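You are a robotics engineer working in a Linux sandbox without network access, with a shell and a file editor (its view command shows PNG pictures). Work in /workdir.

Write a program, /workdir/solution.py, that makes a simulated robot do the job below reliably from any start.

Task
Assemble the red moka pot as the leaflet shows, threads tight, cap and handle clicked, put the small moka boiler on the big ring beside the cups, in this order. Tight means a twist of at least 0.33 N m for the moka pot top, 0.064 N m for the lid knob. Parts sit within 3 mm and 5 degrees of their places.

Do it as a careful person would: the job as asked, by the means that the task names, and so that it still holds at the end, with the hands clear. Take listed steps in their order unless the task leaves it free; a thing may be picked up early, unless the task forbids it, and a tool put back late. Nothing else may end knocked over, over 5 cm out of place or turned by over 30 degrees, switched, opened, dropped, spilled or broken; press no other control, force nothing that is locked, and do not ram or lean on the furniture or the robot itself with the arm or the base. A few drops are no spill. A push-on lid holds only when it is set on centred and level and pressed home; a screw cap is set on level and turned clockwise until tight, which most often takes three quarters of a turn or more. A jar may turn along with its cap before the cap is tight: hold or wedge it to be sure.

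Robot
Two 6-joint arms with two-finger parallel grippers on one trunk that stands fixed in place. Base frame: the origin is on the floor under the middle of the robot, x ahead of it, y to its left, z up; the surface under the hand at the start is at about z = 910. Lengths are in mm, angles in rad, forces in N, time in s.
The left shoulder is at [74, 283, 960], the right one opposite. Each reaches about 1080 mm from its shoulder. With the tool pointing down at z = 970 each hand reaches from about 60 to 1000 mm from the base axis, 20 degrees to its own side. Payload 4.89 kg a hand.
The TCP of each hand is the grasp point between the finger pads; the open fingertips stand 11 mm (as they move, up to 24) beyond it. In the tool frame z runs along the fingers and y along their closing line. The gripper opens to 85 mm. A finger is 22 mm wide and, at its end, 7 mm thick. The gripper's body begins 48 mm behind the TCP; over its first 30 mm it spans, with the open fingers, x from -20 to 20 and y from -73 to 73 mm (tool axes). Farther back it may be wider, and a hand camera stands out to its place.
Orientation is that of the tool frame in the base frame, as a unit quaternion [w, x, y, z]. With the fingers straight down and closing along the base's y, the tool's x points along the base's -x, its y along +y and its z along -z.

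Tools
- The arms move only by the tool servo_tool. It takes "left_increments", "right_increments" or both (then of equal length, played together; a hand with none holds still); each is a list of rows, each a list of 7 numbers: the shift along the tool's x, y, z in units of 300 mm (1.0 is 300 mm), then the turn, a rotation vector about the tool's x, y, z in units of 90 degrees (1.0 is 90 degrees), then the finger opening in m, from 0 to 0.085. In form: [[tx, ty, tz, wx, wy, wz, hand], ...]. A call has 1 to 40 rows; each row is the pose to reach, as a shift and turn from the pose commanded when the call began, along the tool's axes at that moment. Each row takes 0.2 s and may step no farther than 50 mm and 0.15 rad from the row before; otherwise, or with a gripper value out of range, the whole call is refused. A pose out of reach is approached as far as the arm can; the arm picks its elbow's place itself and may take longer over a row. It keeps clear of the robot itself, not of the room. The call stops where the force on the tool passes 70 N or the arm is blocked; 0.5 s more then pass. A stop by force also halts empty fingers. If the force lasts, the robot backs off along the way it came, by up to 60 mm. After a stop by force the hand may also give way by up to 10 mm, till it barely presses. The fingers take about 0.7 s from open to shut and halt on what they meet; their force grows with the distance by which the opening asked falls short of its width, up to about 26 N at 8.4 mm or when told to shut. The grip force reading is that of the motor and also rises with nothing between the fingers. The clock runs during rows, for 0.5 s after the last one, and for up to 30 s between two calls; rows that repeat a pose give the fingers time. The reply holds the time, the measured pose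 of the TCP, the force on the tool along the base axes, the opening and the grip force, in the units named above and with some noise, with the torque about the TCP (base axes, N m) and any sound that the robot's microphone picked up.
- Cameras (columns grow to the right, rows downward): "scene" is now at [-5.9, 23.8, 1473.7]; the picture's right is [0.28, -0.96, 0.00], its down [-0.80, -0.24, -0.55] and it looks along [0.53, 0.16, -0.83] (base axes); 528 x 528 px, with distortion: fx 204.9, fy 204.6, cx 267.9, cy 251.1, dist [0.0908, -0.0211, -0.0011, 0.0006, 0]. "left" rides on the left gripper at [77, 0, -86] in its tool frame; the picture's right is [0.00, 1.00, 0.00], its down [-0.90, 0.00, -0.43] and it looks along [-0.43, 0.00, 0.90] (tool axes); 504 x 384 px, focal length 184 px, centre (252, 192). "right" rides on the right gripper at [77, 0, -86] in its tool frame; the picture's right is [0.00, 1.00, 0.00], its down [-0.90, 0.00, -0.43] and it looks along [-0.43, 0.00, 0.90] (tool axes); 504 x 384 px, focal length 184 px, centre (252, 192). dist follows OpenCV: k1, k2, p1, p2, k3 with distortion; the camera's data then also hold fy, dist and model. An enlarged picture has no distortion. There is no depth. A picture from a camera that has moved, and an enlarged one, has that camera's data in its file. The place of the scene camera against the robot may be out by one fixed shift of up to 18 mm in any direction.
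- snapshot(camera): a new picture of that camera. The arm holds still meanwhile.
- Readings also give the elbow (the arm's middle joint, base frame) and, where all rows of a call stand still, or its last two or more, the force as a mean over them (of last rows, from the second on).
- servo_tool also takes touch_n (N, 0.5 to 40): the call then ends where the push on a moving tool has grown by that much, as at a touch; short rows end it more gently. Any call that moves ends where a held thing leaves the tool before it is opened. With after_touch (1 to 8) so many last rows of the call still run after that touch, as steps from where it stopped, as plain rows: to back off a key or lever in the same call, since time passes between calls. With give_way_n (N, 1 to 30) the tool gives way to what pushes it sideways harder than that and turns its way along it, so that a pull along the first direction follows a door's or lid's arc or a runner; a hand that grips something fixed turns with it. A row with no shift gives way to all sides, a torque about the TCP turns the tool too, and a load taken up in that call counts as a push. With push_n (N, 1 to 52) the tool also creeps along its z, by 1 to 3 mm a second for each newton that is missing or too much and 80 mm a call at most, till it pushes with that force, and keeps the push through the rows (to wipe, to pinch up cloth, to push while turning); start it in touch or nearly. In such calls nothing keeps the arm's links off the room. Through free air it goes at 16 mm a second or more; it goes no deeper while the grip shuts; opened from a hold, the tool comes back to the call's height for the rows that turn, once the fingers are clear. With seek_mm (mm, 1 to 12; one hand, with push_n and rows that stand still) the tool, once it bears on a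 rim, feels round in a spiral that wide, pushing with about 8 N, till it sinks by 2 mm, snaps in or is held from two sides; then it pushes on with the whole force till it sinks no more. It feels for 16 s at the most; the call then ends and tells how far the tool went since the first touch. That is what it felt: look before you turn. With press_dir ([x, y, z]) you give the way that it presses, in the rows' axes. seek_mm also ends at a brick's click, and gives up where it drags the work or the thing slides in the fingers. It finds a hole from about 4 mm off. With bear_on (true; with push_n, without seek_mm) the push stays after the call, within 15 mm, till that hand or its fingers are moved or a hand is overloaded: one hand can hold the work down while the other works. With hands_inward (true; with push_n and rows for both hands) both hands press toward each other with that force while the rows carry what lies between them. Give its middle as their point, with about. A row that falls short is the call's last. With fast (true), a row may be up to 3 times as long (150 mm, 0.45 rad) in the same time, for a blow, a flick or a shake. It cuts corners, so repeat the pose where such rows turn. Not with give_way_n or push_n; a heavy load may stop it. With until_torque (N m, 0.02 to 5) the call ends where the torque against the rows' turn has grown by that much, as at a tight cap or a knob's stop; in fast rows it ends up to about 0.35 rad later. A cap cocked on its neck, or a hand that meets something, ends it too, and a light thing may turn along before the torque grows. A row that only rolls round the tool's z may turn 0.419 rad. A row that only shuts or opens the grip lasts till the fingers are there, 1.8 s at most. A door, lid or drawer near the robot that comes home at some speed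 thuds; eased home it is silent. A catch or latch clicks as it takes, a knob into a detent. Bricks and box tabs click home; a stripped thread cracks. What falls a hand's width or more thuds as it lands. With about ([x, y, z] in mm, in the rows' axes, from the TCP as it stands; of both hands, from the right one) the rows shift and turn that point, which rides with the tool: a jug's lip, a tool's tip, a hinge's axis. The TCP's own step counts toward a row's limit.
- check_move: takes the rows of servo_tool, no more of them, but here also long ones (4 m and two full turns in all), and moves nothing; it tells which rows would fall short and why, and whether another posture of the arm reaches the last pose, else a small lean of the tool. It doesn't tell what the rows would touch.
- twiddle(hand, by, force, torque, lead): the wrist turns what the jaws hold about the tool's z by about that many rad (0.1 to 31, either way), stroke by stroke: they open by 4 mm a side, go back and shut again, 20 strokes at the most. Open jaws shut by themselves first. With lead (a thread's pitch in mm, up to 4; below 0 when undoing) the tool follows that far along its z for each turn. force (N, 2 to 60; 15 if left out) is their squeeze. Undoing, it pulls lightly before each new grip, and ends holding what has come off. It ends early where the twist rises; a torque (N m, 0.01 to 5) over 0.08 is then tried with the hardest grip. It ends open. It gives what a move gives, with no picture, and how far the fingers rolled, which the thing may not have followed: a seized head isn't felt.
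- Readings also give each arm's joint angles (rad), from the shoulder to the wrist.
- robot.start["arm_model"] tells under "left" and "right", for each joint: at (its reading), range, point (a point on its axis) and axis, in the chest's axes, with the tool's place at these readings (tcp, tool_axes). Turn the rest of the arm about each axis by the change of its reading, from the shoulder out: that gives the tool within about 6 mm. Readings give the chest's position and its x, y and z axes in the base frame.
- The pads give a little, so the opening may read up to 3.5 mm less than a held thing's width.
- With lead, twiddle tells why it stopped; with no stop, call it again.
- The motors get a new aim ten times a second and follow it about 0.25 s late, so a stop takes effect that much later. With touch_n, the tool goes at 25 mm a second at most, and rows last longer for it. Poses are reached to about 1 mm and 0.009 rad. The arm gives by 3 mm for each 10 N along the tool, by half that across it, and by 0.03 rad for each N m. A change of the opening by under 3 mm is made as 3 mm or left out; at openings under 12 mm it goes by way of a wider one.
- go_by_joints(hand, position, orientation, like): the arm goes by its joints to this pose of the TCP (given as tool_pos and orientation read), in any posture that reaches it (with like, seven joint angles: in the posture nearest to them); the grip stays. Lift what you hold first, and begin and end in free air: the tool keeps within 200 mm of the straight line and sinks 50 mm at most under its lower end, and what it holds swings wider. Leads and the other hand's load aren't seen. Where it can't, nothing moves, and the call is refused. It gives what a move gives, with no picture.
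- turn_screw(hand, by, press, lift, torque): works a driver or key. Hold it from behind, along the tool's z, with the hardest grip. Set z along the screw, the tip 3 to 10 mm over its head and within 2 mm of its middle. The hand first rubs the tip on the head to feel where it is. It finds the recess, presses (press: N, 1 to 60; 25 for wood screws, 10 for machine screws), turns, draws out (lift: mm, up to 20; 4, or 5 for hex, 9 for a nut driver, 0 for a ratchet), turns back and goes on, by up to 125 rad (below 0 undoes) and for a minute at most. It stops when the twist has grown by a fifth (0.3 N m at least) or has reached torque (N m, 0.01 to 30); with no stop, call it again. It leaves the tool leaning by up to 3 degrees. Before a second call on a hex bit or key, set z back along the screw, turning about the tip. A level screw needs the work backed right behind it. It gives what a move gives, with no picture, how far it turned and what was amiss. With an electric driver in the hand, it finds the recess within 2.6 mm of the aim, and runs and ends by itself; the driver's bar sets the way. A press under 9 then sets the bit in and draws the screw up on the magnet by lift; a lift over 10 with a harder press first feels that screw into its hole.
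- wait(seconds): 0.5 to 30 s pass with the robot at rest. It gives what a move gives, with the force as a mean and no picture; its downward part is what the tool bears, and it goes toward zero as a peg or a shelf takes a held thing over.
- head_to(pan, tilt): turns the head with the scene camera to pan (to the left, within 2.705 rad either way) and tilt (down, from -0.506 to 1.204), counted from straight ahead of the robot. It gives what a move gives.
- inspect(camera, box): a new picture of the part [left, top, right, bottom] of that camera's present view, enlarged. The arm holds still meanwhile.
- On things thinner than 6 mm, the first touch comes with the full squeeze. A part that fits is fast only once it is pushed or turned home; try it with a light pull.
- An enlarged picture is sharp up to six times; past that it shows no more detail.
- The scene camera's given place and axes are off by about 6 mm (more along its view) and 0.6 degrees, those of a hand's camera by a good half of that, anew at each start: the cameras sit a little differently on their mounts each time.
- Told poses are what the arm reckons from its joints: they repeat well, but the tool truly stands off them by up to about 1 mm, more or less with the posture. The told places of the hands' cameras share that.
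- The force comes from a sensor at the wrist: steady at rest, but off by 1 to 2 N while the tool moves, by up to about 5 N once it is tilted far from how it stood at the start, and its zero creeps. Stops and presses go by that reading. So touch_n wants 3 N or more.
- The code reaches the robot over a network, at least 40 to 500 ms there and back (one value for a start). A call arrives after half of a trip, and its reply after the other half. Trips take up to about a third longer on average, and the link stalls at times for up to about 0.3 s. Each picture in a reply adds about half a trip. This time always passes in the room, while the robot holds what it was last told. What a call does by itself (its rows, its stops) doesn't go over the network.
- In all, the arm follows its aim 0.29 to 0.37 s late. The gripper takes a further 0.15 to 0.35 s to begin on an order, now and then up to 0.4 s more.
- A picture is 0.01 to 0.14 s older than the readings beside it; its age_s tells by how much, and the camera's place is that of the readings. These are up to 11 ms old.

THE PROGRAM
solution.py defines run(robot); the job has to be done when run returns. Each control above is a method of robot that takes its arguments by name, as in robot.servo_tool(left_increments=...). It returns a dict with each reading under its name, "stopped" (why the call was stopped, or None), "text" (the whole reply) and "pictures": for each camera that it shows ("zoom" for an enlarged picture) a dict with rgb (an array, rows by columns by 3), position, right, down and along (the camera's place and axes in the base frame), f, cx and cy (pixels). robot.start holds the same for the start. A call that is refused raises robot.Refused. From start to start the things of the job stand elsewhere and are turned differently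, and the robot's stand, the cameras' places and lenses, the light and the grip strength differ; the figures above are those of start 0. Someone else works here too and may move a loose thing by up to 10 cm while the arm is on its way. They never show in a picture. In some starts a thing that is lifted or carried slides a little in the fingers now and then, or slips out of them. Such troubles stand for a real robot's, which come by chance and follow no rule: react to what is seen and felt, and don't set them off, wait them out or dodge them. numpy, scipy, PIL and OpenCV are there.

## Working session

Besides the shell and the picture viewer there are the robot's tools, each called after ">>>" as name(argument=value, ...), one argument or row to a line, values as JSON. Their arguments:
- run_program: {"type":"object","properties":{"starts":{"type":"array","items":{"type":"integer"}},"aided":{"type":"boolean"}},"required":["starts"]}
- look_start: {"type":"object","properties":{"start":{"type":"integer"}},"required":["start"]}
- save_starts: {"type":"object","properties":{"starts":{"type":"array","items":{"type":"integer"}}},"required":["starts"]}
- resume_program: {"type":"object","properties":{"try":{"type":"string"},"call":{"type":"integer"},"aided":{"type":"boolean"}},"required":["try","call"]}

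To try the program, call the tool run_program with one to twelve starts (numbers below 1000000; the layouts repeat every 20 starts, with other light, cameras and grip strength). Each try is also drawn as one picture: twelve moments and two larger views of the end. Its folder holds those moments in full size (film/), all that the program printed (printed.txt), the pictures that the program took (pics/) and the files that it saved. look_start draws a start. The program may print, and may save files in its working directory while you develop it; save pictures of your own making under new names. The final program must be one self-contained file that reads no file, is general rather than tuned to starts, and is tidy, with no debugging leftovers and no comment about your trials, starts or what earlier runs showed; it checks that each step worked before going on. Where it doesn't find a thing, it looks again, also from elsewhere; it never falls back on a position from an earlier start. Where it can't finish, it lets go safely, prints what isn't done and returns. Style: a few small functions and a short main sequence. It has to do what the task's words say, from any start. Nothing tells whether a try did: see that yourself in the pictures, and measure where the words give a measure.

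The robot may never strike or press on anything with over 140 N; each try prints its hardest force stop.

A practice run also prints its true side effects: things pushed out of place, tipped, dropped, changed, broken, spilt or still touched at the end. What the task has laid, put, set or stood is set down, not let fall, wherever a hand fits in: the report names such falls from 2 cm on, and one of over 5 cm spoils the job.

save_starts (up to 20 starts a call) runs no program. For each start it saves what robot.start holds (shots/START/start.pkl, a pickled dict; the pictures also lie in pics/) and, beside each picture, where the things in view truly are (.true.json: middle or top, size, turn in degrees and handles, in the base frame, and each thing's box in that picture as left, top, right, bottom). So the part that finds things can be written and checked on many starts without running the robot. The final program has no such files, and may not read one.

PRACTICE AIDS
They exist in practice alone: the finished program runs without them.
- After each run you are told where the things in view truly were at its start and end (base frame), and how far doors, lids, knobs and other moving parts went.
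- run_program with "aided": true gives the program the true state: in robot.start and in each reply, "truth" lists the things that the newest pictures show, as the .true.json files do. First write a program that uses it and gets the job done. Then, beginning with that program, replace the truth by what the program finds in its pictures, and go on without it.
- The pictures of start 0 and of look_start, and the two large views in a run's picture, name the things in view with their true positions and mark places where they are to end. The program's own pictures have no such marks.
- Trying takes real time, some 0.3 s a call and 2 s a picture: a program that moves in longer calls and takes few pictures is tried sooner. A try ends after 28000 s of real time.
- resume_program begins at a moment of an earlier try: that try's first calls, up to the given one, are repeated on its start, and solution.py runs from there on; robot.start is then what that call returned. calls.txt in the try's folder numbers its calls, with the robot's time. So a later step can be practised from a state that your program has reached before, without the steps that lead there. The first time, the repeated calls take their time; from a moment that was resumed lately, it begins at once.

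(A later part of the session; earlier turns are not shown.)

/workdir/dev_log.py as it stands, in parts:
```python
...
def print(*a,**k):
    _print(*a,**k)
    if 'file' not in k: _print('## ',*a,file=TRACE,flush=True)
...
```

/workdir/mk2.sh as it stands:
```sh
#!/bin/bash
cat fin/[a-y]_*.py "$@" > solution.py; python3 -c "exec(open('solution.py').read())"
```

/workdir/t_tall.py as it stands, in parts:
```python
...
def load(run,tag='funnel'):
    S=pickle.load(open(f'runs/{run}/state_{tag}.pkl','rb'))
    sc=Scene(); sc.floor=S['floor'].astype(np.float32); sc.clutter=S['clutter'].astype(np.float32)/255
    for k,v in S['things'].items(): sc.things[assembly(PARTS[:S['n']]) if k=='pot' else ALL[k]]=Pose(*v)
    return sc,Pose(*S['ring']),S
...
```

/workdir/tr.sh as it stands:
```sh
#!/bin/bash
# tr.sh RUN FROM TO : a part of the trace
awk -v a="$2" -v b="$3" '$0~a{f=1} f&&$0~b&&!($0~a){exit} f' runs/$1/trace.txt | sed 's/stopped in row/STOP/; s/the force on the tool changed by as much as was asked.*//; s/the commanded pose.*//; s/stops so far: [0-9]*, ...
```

```bash
cd /workdir; W=210 ./tr.sh 056_start153 "spot" "NEVER" | grep -v -e genexpr -e inspect | cut -c1-170| head -70; python3 - <<'E'
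import pickle,numpy as np
np.set_printoptions(precision=2,suppress=True)
L=pickle.load(open('runs/056_start153/log.pkl','rb'))
for e in L:
    if e['kind'] in('check_hold','see_on_counter') and e['name']=='handle':
        h=e['views'][-1]['hand']
        print(e['kind'],e['call'],e['p'],'x',e['R'][:,0],'y',e['R'][:,1],'tool z',h[1][:,2],h[0], [v['n'] for v in e['views']])
E
```

```text
  # spot [ 627. -117.  918.]
421 692.3 l 2  [587.0, 1.8, 1075.9] F [0.0, -0.4, -1.9] T [-0.11, 0.03, -0.06] g 16.0 33.3 J6 -2.845 
422 698.0 l 25  [603.8, -116.6, 1001.0] F [-1.9, 0.8, 0.2] T [-0.07, -0.15, -0.12] g 16.0 32.7 J6 0.597 
  # check_hold handle 0.54 at [ 627.9 -116.8  985.7] d [-0.5 -0.4  1.1] rot [-0.2  0.6 -0. ] tilt 48.2 yaw -180 true [630.0, -117.0] foot 939.5 tilt 48 yaw 180.0
  # check_hold handle 0.54 at [ 627.9 -116.8  985.7] d [-0.5 -0.4  1.1] rot [-0.2  0.6 -0. ] tilt 48.2 yaw -180 true [630.0, -117.0] foot 939.5 tilt 48 yaw 180.0
424 699.5 l 2  [602.7, -117.0, 996.8] F [-2.6, 0.8, -0.6] T [-0.06, -0.31, -0.12] g 16.0 32.6 J6 0.595 
425 702.3 l 23 touch_n=4 [602.7, -116.9, 981.7] F [-1.4, 0.8, 0.4] T [-0.1, -0.25, -0.12] g 16.0 32.8 J6 0.595 STOP 11 (left hand): 
  # release handle foot [ 627.  -117.1  966.7] tilt 48.8
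426 704.0 l 1  [602.7, -116.9, 981.8] F [-1.7, 0.7, -0.3] T [-0.07, -0.21, -0.09] g 23.6 0.0 J6 0.595 
427 705.2 l 3  [584.2, -116.8, 1000.8] F [-1.8, 0.9, -0.7] T [-0.06, -0.3, -0.13] g 23.6 0.0 J6 0.614 
##  Trouble: laid on its back
428 707.0 l 5  [552.9, -116.8, 1033.7] F [-1.9, 1.5, -0.5] T [-0.13, -0.25, -0.18] g 23.6 0.2 J6 0.648 
  # > install handle real 180 cpu 19
  # > look_for handle real 180 cpu 19
429 709.1 l 7  [692.5, -48.8, 1149.7] F [-0.9, 0.2, 0.2] T [0.02, -0.15, -0.01] g 23.6 0.0 J6 0.468 
431 710.9 l 4  [616.5, -67.3, 1150.2] F [-0.6, 0.3, -0.3] T [-0.01, -0.08, -0.01] g 23.6 0.0 J6 0.538 
433 712.6 l 4  [602.8, -152.5, 1149.0] F [-0.9, 0.7, 0.2] T [-0.04, -0.1, 0.0] g 23.6 0.0 J6 0.642 
435 714.1 l 3  [649.2, -106.1, 1149.7] F [-0.5, 0.4, -0.4] T [-0.03, -0.08, 0.03] g 23.6 0.0 J6 0.56 
  # > see_on_counter handle   real 190 cpu 19
  # candidates handle [(array([ 614., -117.,  946.]), 89), (array([ 785., -216.,  923.]), 80), (array([ 606., -117.,  922.]), 62), (array([ 735., -225.,  942.]), 86), (ar
437 723.3 l 5  [626.8, -116.7, 1031.2] F [-0.1, -0.1, 0.1] T [0.06, -0.02, -0.01] g 23.6 0.1 J6 0.586 
439 725.2 l 5  [738.9, -39.8, 1028.7] F [-0.2, -0.1, -0.2] T [0.03, -0.02, -0.01] g 23.6 0.0 J6 0.431 
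  # see_on_counter handle 0.60 at [ 613.8 -116.9  945.2] d [-0.  -0.1 -0.7] rot [ 1.   0.9 -0.5] tilt 88.1 yaw 175 true [627.0, -117.0] foot 905.5 tilt 89 yaw 180.0
  # > measure_seat handle left real 210 cpu 29
441 730.2 l 6  [653.3, 41.4, 1104.2] F [-0.6, -0.2, 0.0] T [0.07, -0.09, -0.03] g 23.6 0.0 J6 0.377 
443 732.3 l 6  [653.4, 196.6, 1103.8] F [-0.4, 0.5, -0.3] T [-0.04, -0.07, -0.02] g 23.6 0.1 J6 0.148 
  # fit_anyhow pot 0.46 at [617.2 118.4 909.7] d [ 0.3 -0.1  0.1] rot [ 0.  -0.2  0. ] tilt 0.1 yaw 179 true [615.0, 118.0] foot 910.0 tilt 0 yaw -65.0
  # fit_anyhow pot 0.46 at [616.8 118.3 909.7] d [-0.4 -0.1 -0. ] rot [-0.   0.2 -0. ] tilt 0.2 yaw 179 true [615.0, 118.0] foot 910.0 tilt 0 yaw -65.0
  # measure_seat top 0.51 at [617.  118.7 956.7] d [0.2 0.3 0. ] rot [ 0.  0. -0.] tilt 0.0 yaw 179 true [613.0, 119.0] foot 956.5 tilt 0 yaw 180.0
  # > take handle  right  real 219 cpu 31
445 737.5 l 15  [420.3, 559.7, 1301.6] F [0.0, 0.6, -0.2] T [-0.06, -0.01, -0.04] g 23.6 0.0 J6 -0.721 
446 743.5 r 26  [519.1, -192.9, 1031.2] F [0.8, 0.2, 0.5] T [-0.02, 0.1, 0.03] g 25.6 0.0 J6 -2.944 
448 745.8 r 6  [575.1, -39.3, 1031.5] F [1.1, -0.2, -0.2] T [0.03, 0.14, 0.01] g 25.9 0.0 J6 -2.716 
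  # fit_anyhow handle 0.59 at [ 613.1 -117.5  944.8] d [-0.6 -0.6 -0.4] rot [-0.  -0.1  0.2] tilt 88.2 yaw 175 true [627.0, -117.0] foot 905.5 tilt 89 yaw 180.0
450 748.3 r 7  [632.6, -118.0, 991.3] F [1.0, 0.3, 0.2] T [-0.04, 0.13, 0.02] g 25.9 0.1 J6 -2.862 
  # locate handle 0.58 at [ 613.1 -117.4  945. ] d [-0.   0.   0.2] rot [-0.1  0.2  0. ] tilt 88.0 yaw 180 true [627.0, -117.0] foot 905.5 tilt 89 yaw 180.0
452 749.8 r 2  [632.5, -117.7, 984.7] F [1.0, 0.1, 0.2] T [0.01, 0.15, 0.02] g 25.9 0.1 J6 -2.871 
453 751.9 r 7 touch_n=4 [631.2, -117.4, 950.2] F [1.8, 0.4, 0.6] T [-0.04, 0.25, 0.02] g 25.6 0.1 J6 -2.869 
454 753.4 r 4 touch_n=4 [631.6, -117.3, 942.6] F [1.0, 0.5, 0.7] T [-0.07, 0.12, 0.03] g 25.6 0.1 J6 -2.869 
455 754.7 r 1  [631.6, -117.3, 942.7] F [1.4, 0.1, 1.0] T [-0.01, 0.19, 0.02] g 16.0 32.7 J6 -2.869 
456 756.2 r 4  [631.1, -117.3, 957.4] F [1.3, 0.2, -0.4] T [-0.02, 0.17, -0.01] g 16.0 32.8 J6 -2.869 
  # > hand_over right real 249 cpu 31
457 757.5 r 2  [631.3, -117.6, 993.1] F [1.2, 0.5, 0.1] T [-0.07, 0.15, 0.02] g 16.0 33.0 J6 -2.869 
458 761.0 r 14  [580.5, -28.3, 1035.5] F [3.1, 0.7, 0.9] T [-0.15, 0.28, 0.32] g 16.0 33.3 J6 -1.34 
459 765.0 l 16  [581.8, 99.1, 1155.2] F [-0.2, -0.1, -1.0] T [-0.05, -0.01, 0.0] g 30.4 0.0 J6 -1.532 
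460 766.3 l 3  [551.2, 21.3, 1149.4] F [-0.2, -0.4, -1.2] T [-0.04, 0.02, 0.0] g 30.4 0.1 J6 -1.319 
462 767.8 l 3  [622.1, 49.8, 1119.5] F [-0.3, -0.3, -1.0] T [-0.07, -0.01, -0.01] g 30.4 0.1 J6 -1.415 
464 769.5 l 3  [581.2, 32.0, 1088.4] F [0.4, -0.6, -0.9] T [0.02, 0.09, -0.1] g 30.4 0.0 J6 -1.358 
466 771.6 l 2  [582.9, 21.9, 1079.1] F [0.0, -0.4, -0.8] T [0.0, 0.05, -0.04] g 30.4 0.1 J6 -1.377 
467 772.9 l 3 touch_n=4 [582.2, 11.3, 1069.2] F [0.2, -0.1, -1.2] T [-0.07, 0.06, -0.08] g 30.4 0.1 J6 -1.351 
468 774.4 l 4 touch_n=4 [582.1, 5.7, 1064.0] F [0.0, -0.5, -0.8] T [0.0, 0.08, -0.04] g 30.4 0.0 J6 -1.339 
469 775.9 l 1  [582.2, 5.9, 1064.1] F [0.3, -0.1, -1.2] T [-0.08, 0.07, 0.03] g 16.4 32.5 J6 -1.335 
470 777.2 r 1  [580.3, -28.4, 1035.5] F [3.1, 1.2, 1.2] T [-0.21, 0.29, 0.33] g 25.9 0.1 J6 -1.34 
471 779.1 r 6  [580.1, -92.1, 1099.2] F [2.7, 1.6, 0.9] T [-0.21, 0.24, 0.27] g 25.9 0.1 J6 -1.504 
472 780.3 r 2  [580.3, -92.3, 1118.2] F [2.7, 1.5, 0.9] T [-0.22, 0.24, 0.29] g 25.9 0.0 J6 -1.504 
473 784.6 r 18  [519.1, -639.3, 1301.0] F [1.0, 0.5, -0.2] T [-0.07, 0.13, 0.01] g 25.9 0.0 J6 -0.709 
  # check_hold handle 0.53 at [ 581.1  -16.6 1050.4] d [ 0.7 -0.1 -1.5] rot [-1.2 -1.1 -0.2] tilt 47.4 yaw 90 true [581.0, -20.0] foot 1003.5 tilt 46 yaw 90.0
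  # check_hold handle 0.53 at [ 581.1  -16.6 1050.4] d [ 0.7 -0.1 -1.5] rot [-1.2 -1.1 -0.2] tilt 47.4 yaw 90 true [581.0, -20.0] foot 1003.5 tilt 46 yaw 90.0
  # > put_in left handle  real 297 cpu 33
475 786.0 l 2  [581.9, 5.5, 1080.6] F [0.1, -0.4, -1.7] T [-0.1, 0.08, -0.07] g 16.0 32.5 J6 -1.337 
476 790.7 l 20  [571.5, 120.0, 1078.6] F [-0.5, -0.1, -0.3] T [0.05, -0.06, 0.0] g 16.0 32.9 J6 0.272 
  # check_hold handle 0.54 at [ 578.4  119.3 1051.2] d [-1.8  0.   1.5] rot [-0.2  0.9 -0. ] tilt 1.0 yaw 179 true [566.0, 120.0] foot 1008.5 tilt 2 yaw 179.0
  # check_hold handle 0.54 at [ 578.4  119.3 1051.2] d [-1.8  0.   1.6] rot [-0.2  0.9 -0. ] tilt 1.0 yaw 179 true [566.0, 120.0] foot 1008.5 tilt 2 yaw 179.0
478 792.1 l 2  [569.0, 120.3, 1075.0] F [-0.2, 0.3, -0.2] T [0.0, 0.01, -0.02] g 16.0 33.1 J6 0.272 
479 793.6 l 4 touch_n=4 [566.2, 119.7, 1059.5] F [0.1, 0.5, -0.4] T [-0.06, 0.02, 0.0] g 16.0 33.0 J6 0.274 
480 794.6 l 1 touch_n=4 [566.3, 119.8, 1059.5] F [0.0, 0.0, -0.5] T [0.02, 0.02, -0.01] g 16.0 32.9 J6 0.274 
481 795.7 l 2  [569.2, 120.6, 1058.2] F [-0.6, 0.3, -0.3] T [-0.03, -0.08, 0.0] g 16.0 32.7 J6 0.271 
482 798.3 l 10 touch_n=4 [569.2, 120.4, 1043.7] F [-0.5, 0.4, 0.8] T [-0.04, -0.05, 0.0] g 16.0 32.9 J6 0.271 STOP 10 (left hand): 
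  # release handle foot [ 576.4  119.5 1016.4] tilt 0.3
483 799.6 l 1  [569.2, 120.3, 1043.7] F [-0.4, 0.6, 0.2] T [-0.05, -0.03, 0.0] g 23.6 0.0 J6 0.279 
see_on_counter 379 [569.84 -13.79 925.37] x [0.32 0.95 0.02] y [-0.01  0.03 -1.  ] tool z [-0. -0. -1.] [ 698.8   70.1 1031.7] [4, 5]
check_hold 420 [ 581.05  -17.45 1049.3 ] x [ 1.   -0.06 -0.05] y [ 0.01  0.69 -0.73] tool z [ 0.02 -0.73 -0.68] [ 587.1    2.  1067.5] [14]
check_hold 420 [ 581.15  -17.37 1049.4 ] x [ 1.   -0.06 -0.05] y [ 0.    0.69 -0.73] tool z [ 0.02 -0.73 -0.68] [ 587.1    2.  1067.5] [14]
check_hold 423 [ 627.91 -116.84  985.75] x [-0.67 -0.   -0.75] y [ 0. -1.  0.] tool z [ 0.69  0.   -0.73] [ 603.8 -116.6 1001. ] [15]
check_hold 423 [ 627.92 -116.84  985.75] x [-0.67 -0.   -0.75] y [ 0. -1.  0.] tool z [ 0.69  0.   -0.73] [ 603.8 -116.6 1001. ] [15]
see_on_counter 440 [ 613.75 -116.88  945.25] x [-0.03  0.   -1.  ] y [-0.01 -1.   -0.  ] tool z [-0. -0. -1.] [ 738.9  -39.8 1028.7] [20, 21]
check_hold 474 [ 581.14  -16.58 1050.42] x [-0.    0.68 -0.74] y [-1.    0.01  0.01] tool z [-0.04 -0.72 -0.69] [ 582.2    5.9 1064.1] [30]
check_hold 474 [ 581.14  -16.57 1050.42] x [-0.    0.68 -0.74] y [-1.    0.01  0.01] tool z [-0.04 -0.72 -0.69] [ 582.2    5.9 1064.1] [30]
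check_hold 477 [ 578.38  119.27 1051.25] x [-1.    0.02  0.02] y [-0.02 -1.   -0.01] tool z [-0.02 -0.02 -1.  ] [ 571.5  120.  1078.6] [31]
check_hold 477 [ 578.41  119.27 1051.2 ] x [-1.    0.02  0.02] y [-0.02 -1.   -0.01] tool z [-0.02 -0.02 -1.  ] [ 571.5  120.  1078.6] [31]
```

```bash
cd /workdir && cat fin/c_vision.py; tail -12 fin/e_scene.py
```

```text
# ---------------------------------------------------------------- pictures

def finger_reach(opening):
    """How far the fingertips stand beyond the TCP."""
    return math.sqrt(57.1 ** 2 - ((opening - 13) / 2) ** 2) - 33.4


def smooth(image, sigma):
    return cv2.GaussianBlur(image, (0, 0), sigma)


def pick_pixels(image, uv):
    return cv2.remap(image, uv.astype(np.float32), None, cv2.INTER_LINEAR)


def edge_image(rgb):
    """Thin edges, each pixel holding their strength and doubled direction as a 2-vector."""
    image = smooth(np.log(rgb.astype(np.float32) + 30), 0.9)
    tensor = (((cv2.Sobel(image, -1, 1, 0) + 1j * cv2.Sobel(image, -1, 0, 1)) / 8) ** 2).mean(-1)
    slope, angle = np.sqrt(abs(tensor)), np.angle(tensor) / 2
    v, u = np.indices(slope.shape, np.float32)
    du, dv = np.cos(angle), np.sin(angle)
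    before, after = (cv2.remap(slope, u + k * du, v + k * dv, cv2.INTER_LINEAR) for k in (-1, 1))
    noise = np.percentile(slope, 30)
    weight = np.clip((slope - 2.5 * noise) / (slope + 2 * noise + 0.008), 0, 1) / np.maximum(abs(du), abs(dv))
    on = (weight > 0) & (slope >= before) & (slope > after)
    peak = 0.5 * (before - after) / np.minimum(before - 2 * slope + after, -1e-9)
    u, v, value = (u + peak * du)[on], (v + peak * dv)[on], (weight * np.exp(2j * angle))[on]
    edges = np.zeros(slope.shape, np.complex64)
    for x, y in itertools.product((np.floor(u), np.floor(u) + 1), (np.floor(v), np.floor(v) + 1)):
        at = np.clip(y, 0, len(edges) - 1).astype(int), np.clip(x, 0, edges.shape[1] - 1).astype(int)
        np.add.at(edges, at, value * (1 - abs(u - x)) * (1 - abs(v - y)))
    edges[:2] = edges[-2:] = edges[:, :2] = edges[:, -2:] = 0
    return np.dstack([edges.real, edges.imag])


class View:
    """A picture with its camera. mount corrects the told camera pose; white is the counter's log colour."""

    def __init__(self, picture, mount, white=0.0, hand=None):
        axes = np.c_[picture["right"], picture["down"], picture["along"]]
        self.eye, self.axes = picture["position"] + axes @ mount[:3], axes @ turn(mount[3:6])
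        self.f, self.centre = picture["f"], np.array([picture["cx"], picture["cy"]]) - 0.5
        self.rgb, self.white, self.hand = picture["rgb"], white, hand

    def project(self, P):
        lens = self.axes * (self.f, self.f, 1) + np.outer(self.axes[:, 2], [*self.centre, 0])
        u, v, depth = ((P.reshape(-1, 3) - self.eye.astype(P.dtype)) @ lens.astype(P.dtype)).T
        depth = np.maximum(depth, 1e-3)
        return np.stack([u / depth, v / depth], -1).reshape(*P.shape[:-1], 2)

    def on_plane(self, uv, z):
        d = np.concatenate([(uv - self.centre) / self.f, np.ones_like(uv[..., :1])], -1) @ self.axes.T
        return self.eye + d * (z - self.eye[2]) / d[..., 2:]

    def sees(self, P, margin=2):
        uv = self.project(P)
        return ((uv >= margin) & (uv <= np.array(self.rgb.shape[1::-1]) - 1 - margin)).all(-1)

    def scale(self, P):
        """Pixels to the mm at P."""
        return self.f / max((P - self.eye) @ self.axes[:, 2], 1)

    @lru_cache(maxsize=12)
    def colour_image(self):
        r, g, b = (np.log(smooth(self.rgb, 1.5) + 5.0) - self.white).transpose(2, 0, 1)
        return np.dstack([(r + g + b) / 3, r - g, g - b]).astype(np.float32)

    def colours(self, P):
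        """Brightness, redness and yellowness at a grid of points, against the counter's."""
        return pick_pixels(self.colour_image(), self.project(P))

    @cached_property
    def thin_edges(self):
        return edge_image(self.rgb)

    @lru_cache(maxsize=30)
    def edges(self, blur):
        """The edge image, spread by blur pixels."""
        edges = smooth(self.thin_edges, blur) * np.float32(math.hypot(blur, 0.4) * 2.5)
        return edges / np.maximum(1, np.hypot(edges[..., :1], edges[..., 1:]))

    def behind_fingers(self, P):
        hidden = np.zeros(len(P), bool)
        if self.hand:
            tool, opening = self.hand
            eye, rays = tool.inverse()(self.eye), (P - self.eye) @ tool.R
            for side in (-1, 1):
                corners = np.array([[-12, side * (opening / 2 - 0.3), -70],
                                    [12, side * (opening / 2 + 16), finger_reach(opening) + 1]])
                t = np.sort((corners[:, None] - eye) / rays, 0)
                hidden |= t[0].max(1) < np.minimum(t[1].min(1), 1)
        return hidden


class Outline:
    """The edges that views should show of a shape, for rating poses near one pose.

    The columns of basis are the shifts and turns that a row of amounts is counted in.
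    """

    def __init__(self, shape, views, pose, basis=np.eye(6)[:, :3], coarse=False):
        self.pivot, self.basis = pose(shape.middle + Z * shape.height / 5), basis
        self.seen, self.total = [], 1e-6
        for view in views:
            eye = pose.inverse()(view.eye)
            P, T, W = shape.sketch(tuple(np.round(8 * unit(eye)))) if coarse else shape.outline(eye)
            P, T = pose(P), T @ pose.R.T
            shown = view.sees(P) & ~view.behind_fingers(P)
            if shown.sum() >= 3:
                self.add(view, P[shown], T[shown], W[shown])

    def add(self, view, P, T, W):
        uv = view.project(P)
        tangents = view.project(P + T) - uv
        sizes = np.linalg.norm(tangents, axis=1) + 1e-9
        normals = tangents[:, ::-1] * [1, -1] / sizes[:, None]
        W = W * np.minimum(1, sizes / view.scale(self.pivot))
        wanted = np.c_[normals[:, 0] ** 2 - normals[:, 1] ** 2, 2 * normals.prod(1)] * W[:, None]
        nudged = P + 1e-3 * (self.basis.T[:, None, :3] + np.cross(self.basis.T[:, None, 3:], P - self.pivot))
        slopes = ((view.project(nudged) - uv) * normals).sum(-1).T * 1e3
        self.seen.append((view, *map(np.float32, (P - self.pivot, normals, wanted, slopes))))
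        self.total += W.sum()

    def moves(self, amounts):
        steps = amounts @ self.basis.T
        return self.pivot + steps[:, :3], turn(steps[:, 3:])

    def matches(self, amounts, blur, offsets=(0,)):
        """For each view: how well its edges match at the outline's points and beside them."""
        pivots, turns = (array.astype(np.float32) for array in self.moves(amounts))
        for view, P, normals, wanted, slopes in self.seen:
            pixels = 1.4 ** round(math.log(max(blur * view.scale(self.pivot), 0.75), 1.4))
            uv = view.project((turns.reshape(-1, 3) @ P.T).reshape(len(turns), 3, -1).swapaxes(1, 2) + pivots[:, None])
            found = (pick_pixels(view.edges(pixels), uv + k * pixels * normals) * wanted for k in offsets)
            yield [(pair[..., 0] + pair[..., 1]) / self.total for pair in found], slopes / pixels

    def score(self, amounts, blur):
        return sum((here.sum(1) for (here,), _ in self.matches(amounts, blur)), np.zeros(len(amounts)))

    def climb(self, amounts, blur, prior):
        """One Gauss-Newton step toward a better score, drawn weakly toward prior."""
        stiffness = np.tile(0.02 * np.eye(len(prior)), (len(amounts), 1, 1))
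        pull = 0.004 * (prior - amounts)
        for sides, slopes in self.matches(amounts, blur, (-1, 0, 1)):
            before, here, after = np.maximum(sides, 0)
            stiffness += ((before + here + after)[..., None] * slopes).transpose(0, 2, 1) @ slopes
            pull += 2 * (after - before) @ slopes
        return amounts + np.linalg.solve(stiffness, pull[..., None])[..., 0]


def fit(shape, views, pose, spread, axes=None, blur=1.5, fine=0.15, starts=32):
    """The pose near the given one at which the shape's edges best match the views, and its score (0 to 1).

    spread: how far off the pose may be, as three shifts and three turns along axes (its own if left out).
    """
    spread = np.array(spread, float)
    free = spread > 0
    basis = (np.kron(np.eye(2), pose.R if axes is None else axes) * spread)[:, free]
    nearby = np.minimum(1, np.array([1, 1, 1.5, 0.04, 0.04, 0.04])[free] / spread[free])
    random, prior = np.random.default_rng(0), np.zeros(free.sum())
    for count, scatter, coarse, steps in ((30 * starts, 1, 0.6, 12), (starts, nearby, 0.25, 10), (1, 0, 0, 4)):
        outline = Outline(shape, views, pose, basis)

        def best(amounts, blur, count):
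            merit = outline.score(amounts, blur) - 0.002 * ((amounts - prior) ** 2).sum(1)
            return amounts[np.argsort(-merit)[:count]]

        amounts = best(random.normal(size=(count, len(prior))) * scatter, blur, starts)
        amounts[-1] = 0
        for width in np.geomspace(max(fine, blur * coarse), fine, steps):
            amounts = outline.climb(amounts, width, prior)
        amounts = best(amounts, fine, 1)
        (pivot,), (R,) = outline.moves(amounts)
        pose, prior = Pose(pivot, R) @ (pose + -outline.pivot), prior - amounts[0]
    return pose, float(outline.score(amounts, fine)[0])


def evidence(shape, views, pose, blur=0.3, doubt=0.2):
    """The length of the edges that the views confirm, less a share of all that they should show."""
    outline = Outline(shape, views, pose)
    return (outline.score(np.zeros((1, 3)), blur)[0] - doubt) * outline.total


def nearest_views(views, points, count=5):
    """The views that show the points largest; a big thing need not show whole."""
    share = 0.8 if np.ptp(points[:, 0]) < 180 else 0.4
    views = [view for view in views if view.sees(points).mean() > share]
    return sorted(views, key=lambda view: length(view.eye - points.mean(0)) / view.f)[:count]


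def coloured(views, points, low, high):
    """Which of the points have a colour within these bounds in at least half of the views."""
    colours = np.array([view.colours(points[None])[0] for view in views])
    return ((colours > low) & (colours < high)).all(-1).mean(0) >= 0.5


def plane_grid(origin, size, z, step=1):
    return np.dstack([*(np.indices(size) * step + np.reshape(origin, (2, 1, 1))), np.full(size, z)]).astype(np.float32)


def agreement(views, grid):
    """How well, up to 1, the views agree about the pattern at each point of a grid: a surface lies where they do."""
    total, squares, count = np.zeros((3, *grid.shape[:2]))
    for view in views:
        grey, seen = view.colours(grid)[..., 0], view.sees(grid, 10)
        pattern = grey - smooth(grey, 3)
        pattern *= seen / np.sqrt(smooth(pattern ** 2, 3) + 1e-6)
        total, squares, count = total + pattern, squares + pattern ** 2, count + seen
    return smooth(total ** 2 - squares, 3) / (smooth(squares * (count - 1), 3) + 0.1)


def search(shape, views, area, rests, levels, colour=None, tile=64):
    """Likely poses, best first, of a shape that lies in one of the equally tilted rests on one of the levels."""
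    cell = np.mgrid[:tile:4, :tile:4].reshape(2, -1).T + 2 - tile / 2
    shifts = np.concatenate([np.c_[cell, np.full(len(cell), z - levels[0])] for z in levels])
    probe, found, poses = colour[0] if colour else shape.middle, [], []
    height = levels[0] + ((probe - shape.corners) @ rests[0][2]).max()
    for x, y in itertools.product(*(np.arange(low + tile / 2, high + tile / 2, tile) for low, high in area)):
        centre = np.array([x, y, height])
        near = nearest_views(views, centre + (shape.corners - probe) @ rests[0].T, 4)
        tried = shifts[coloured(near, centre + shifts, *colour[1:])] if colour and near else shifts
        for R in rests if len(near) >= 2 and len(tried) else ():
            pose = Pose(centre - R @ probe, R)
            scores = Outline(shape, near, pose, coarse=True).score(tried, 2.2)
            found.append((scores.max(), pose + tried[scores.argmax()]))
    for _, pose in sorted(found, key=lambda entry: -entry[0]):
        if sum(length(pose(shape.middle) - other(shape.middle)) < 15 for other in poses) < min(len(rests), 3):
            poses.append(pose)
            yield pose


# ---------------------------------------------------------------- camera calibration

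def counter_colour(pictures):
    """Log colour of the stone: the brighter, least red part of what the pictures show."""
    pixels = np.log(np.concatenate([smooth(p["rgb"], 2)[::6, ::6].reshape(-1, 3) for p in pictures]) + 5.0)
    pixels = pixels[pixels.mean(1) > np.percentile(pixels.mean(1), 40)]
    redness = pixels[:, 0] - pixels[:, 1]
    return np.median(pixels[redness <= np.median(redness)], 0)


def speckles(view, grid):
    """The counter's pattern as seen from above, and where it is bare stone."""
    rgb = cv2.remap(view.rgb, view.project(grid).astype(np.float32), None, cv2.INTER_CUBIC).astype(np.float32)
    grey, soft, seen = np.log(rgb.mean(-1) + 20), smooth(rgb, 3) + 10, view.sees(grid)
    tint = np.log(soft[..., 0] / soft[..., 2])
    stone = cv2.erode((abs(tint - np.percentile(tint[seen], 35)) < 0.15).astype(np.uint8), np.ones((19, 19)))
    inside = cv2.erode(seen.astype(np.uint8), np.ones((47, 47)), borderValue=0)
    return smooth(grey, 0.9) - smooth(grey, 6), stone & inside


def match_speckles(first, second, mask):
    """Pairs of grid places at which two such patterns show the same speckle."""
    corners, pairs = cv2.goodFeaturesToTrack(first, 150, 0.01, 14, mask=mask, blockSize=11), []
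    for u, v in [] if corners is None else corners[:, 0].astype(int):
        match = cv2.matchTemplate(second[v - 22:v + 23, u - 22:u + 23], first[v - 9:v + 10, u - 9:u + 10],
                                  cv2.TM_CCOEFF_NORMED)
        j, i = np.unravel_index(match.argmax(), match.shape)
        if match[j, i] > 0.88 and 0 < min(i, j) and max(i, j) < 26:
            dj, di = (0.5 * (a - c) / (a - 2 * b + c) for a, b, c in (match[j - 1:j + 2, i], match[j, i - 1:i + 2]))
            pairs.append([v, u, v + j - 13 + dj, u + i - 13 + di])
    return np.reshape(pairs, (-1, 2, 2))


def calibrate(pictures):
    """The error of a hand camera's mount that makes its pictures of the counter agree."""
    x, sigma = np.zeros(7), np.array([3, 3, 3, 0.006, 0.006, 0.006, 1])
    eyes = np.array([picture["position"][:2] for picture in pictures])
    origin, size = eyes.min(0) - 250, tuple((np.ptp(eyes, axis=0) + 500).astype(int))

    def misfit(x, scale):
        views, z = [View(picture, x) for picture in pictures], COUNTER + x[6]
        gaps = np.concatenate([(views[i].on_plane(a, z) - views[j].on_plane(b, z))[:, :2].ravel()
                               for i, j, a, b in pairs]) / scale
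        return np.r_[np.sign(gaps) * np.sqrt(np.log1p(gaps ** 2)), x / sigma]

    for scales in ((3, 1), (1, 0.4)):
        views, z, pairs = [View(picture, x) for picture in pictures], COUNTER + x[6], []
        flat = [speckles(view, plane_grid(origin, size, z)) for view in views]
        for i, j in itertools.combinations(range(len(views)), 2):
            places = match_speckles(flat[i][0], flat[j][0], flat[i][1] & flat[j][1]) + origin
            places = np.dstack([places, np.full((len(places), 2), z)])
            pairs.append((i, j, views[i].project(places[:, 0]), views[j].project(places[:, 1])))
        for scale in scales:
            x = least_squares(misfit, x, x_scale=sigma, args=(scale,)).x
    return x[:6]
    def crowding(self, points):
        """How far, from 0 to 1, the points reach into clutter."""
        return float((self.cluttered(points) * (self.CLUTTER_TOP - points[:, 2]) / 60).max(initial=0))

    def free_spot(self, near):
        """The place next to near that has the most level, bare room round it."""
        heights = self.heights()
        taken = (self.clutter > 0.5) | (heights > self.floor + 9) | (cv2.erode(heights, np.ones((3, 3))) < heights - 4)
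        room = cv2.distanceTransform((~taken).astype(np.uint8), cv2.DIST_L2, 5) * self.STEP
        grid = plane_grid(self.ORIGIN, self.SIZE, 0, self.STEP) + self.floor[..., None] * Z
        merit = np.minimum(room, 70) - 0.12 * np.linalg.norm(grid - near, axis=-1)
        return grid[np.unravel_index(merit.argmax(), self.SIZE)]
```

```bash
cd /workdir && ./mk2.sh && cp -r fin fin_056 && wc -l solution.py && awk 'length>120' solution.py | wc -l; python3 -m pyflakes solution.py 2>&1 | head; grep -n "open(\|pickle\|truth" solution.py
```

```text
1673 solution.py
0
python3.13: No module named pyflakes
```

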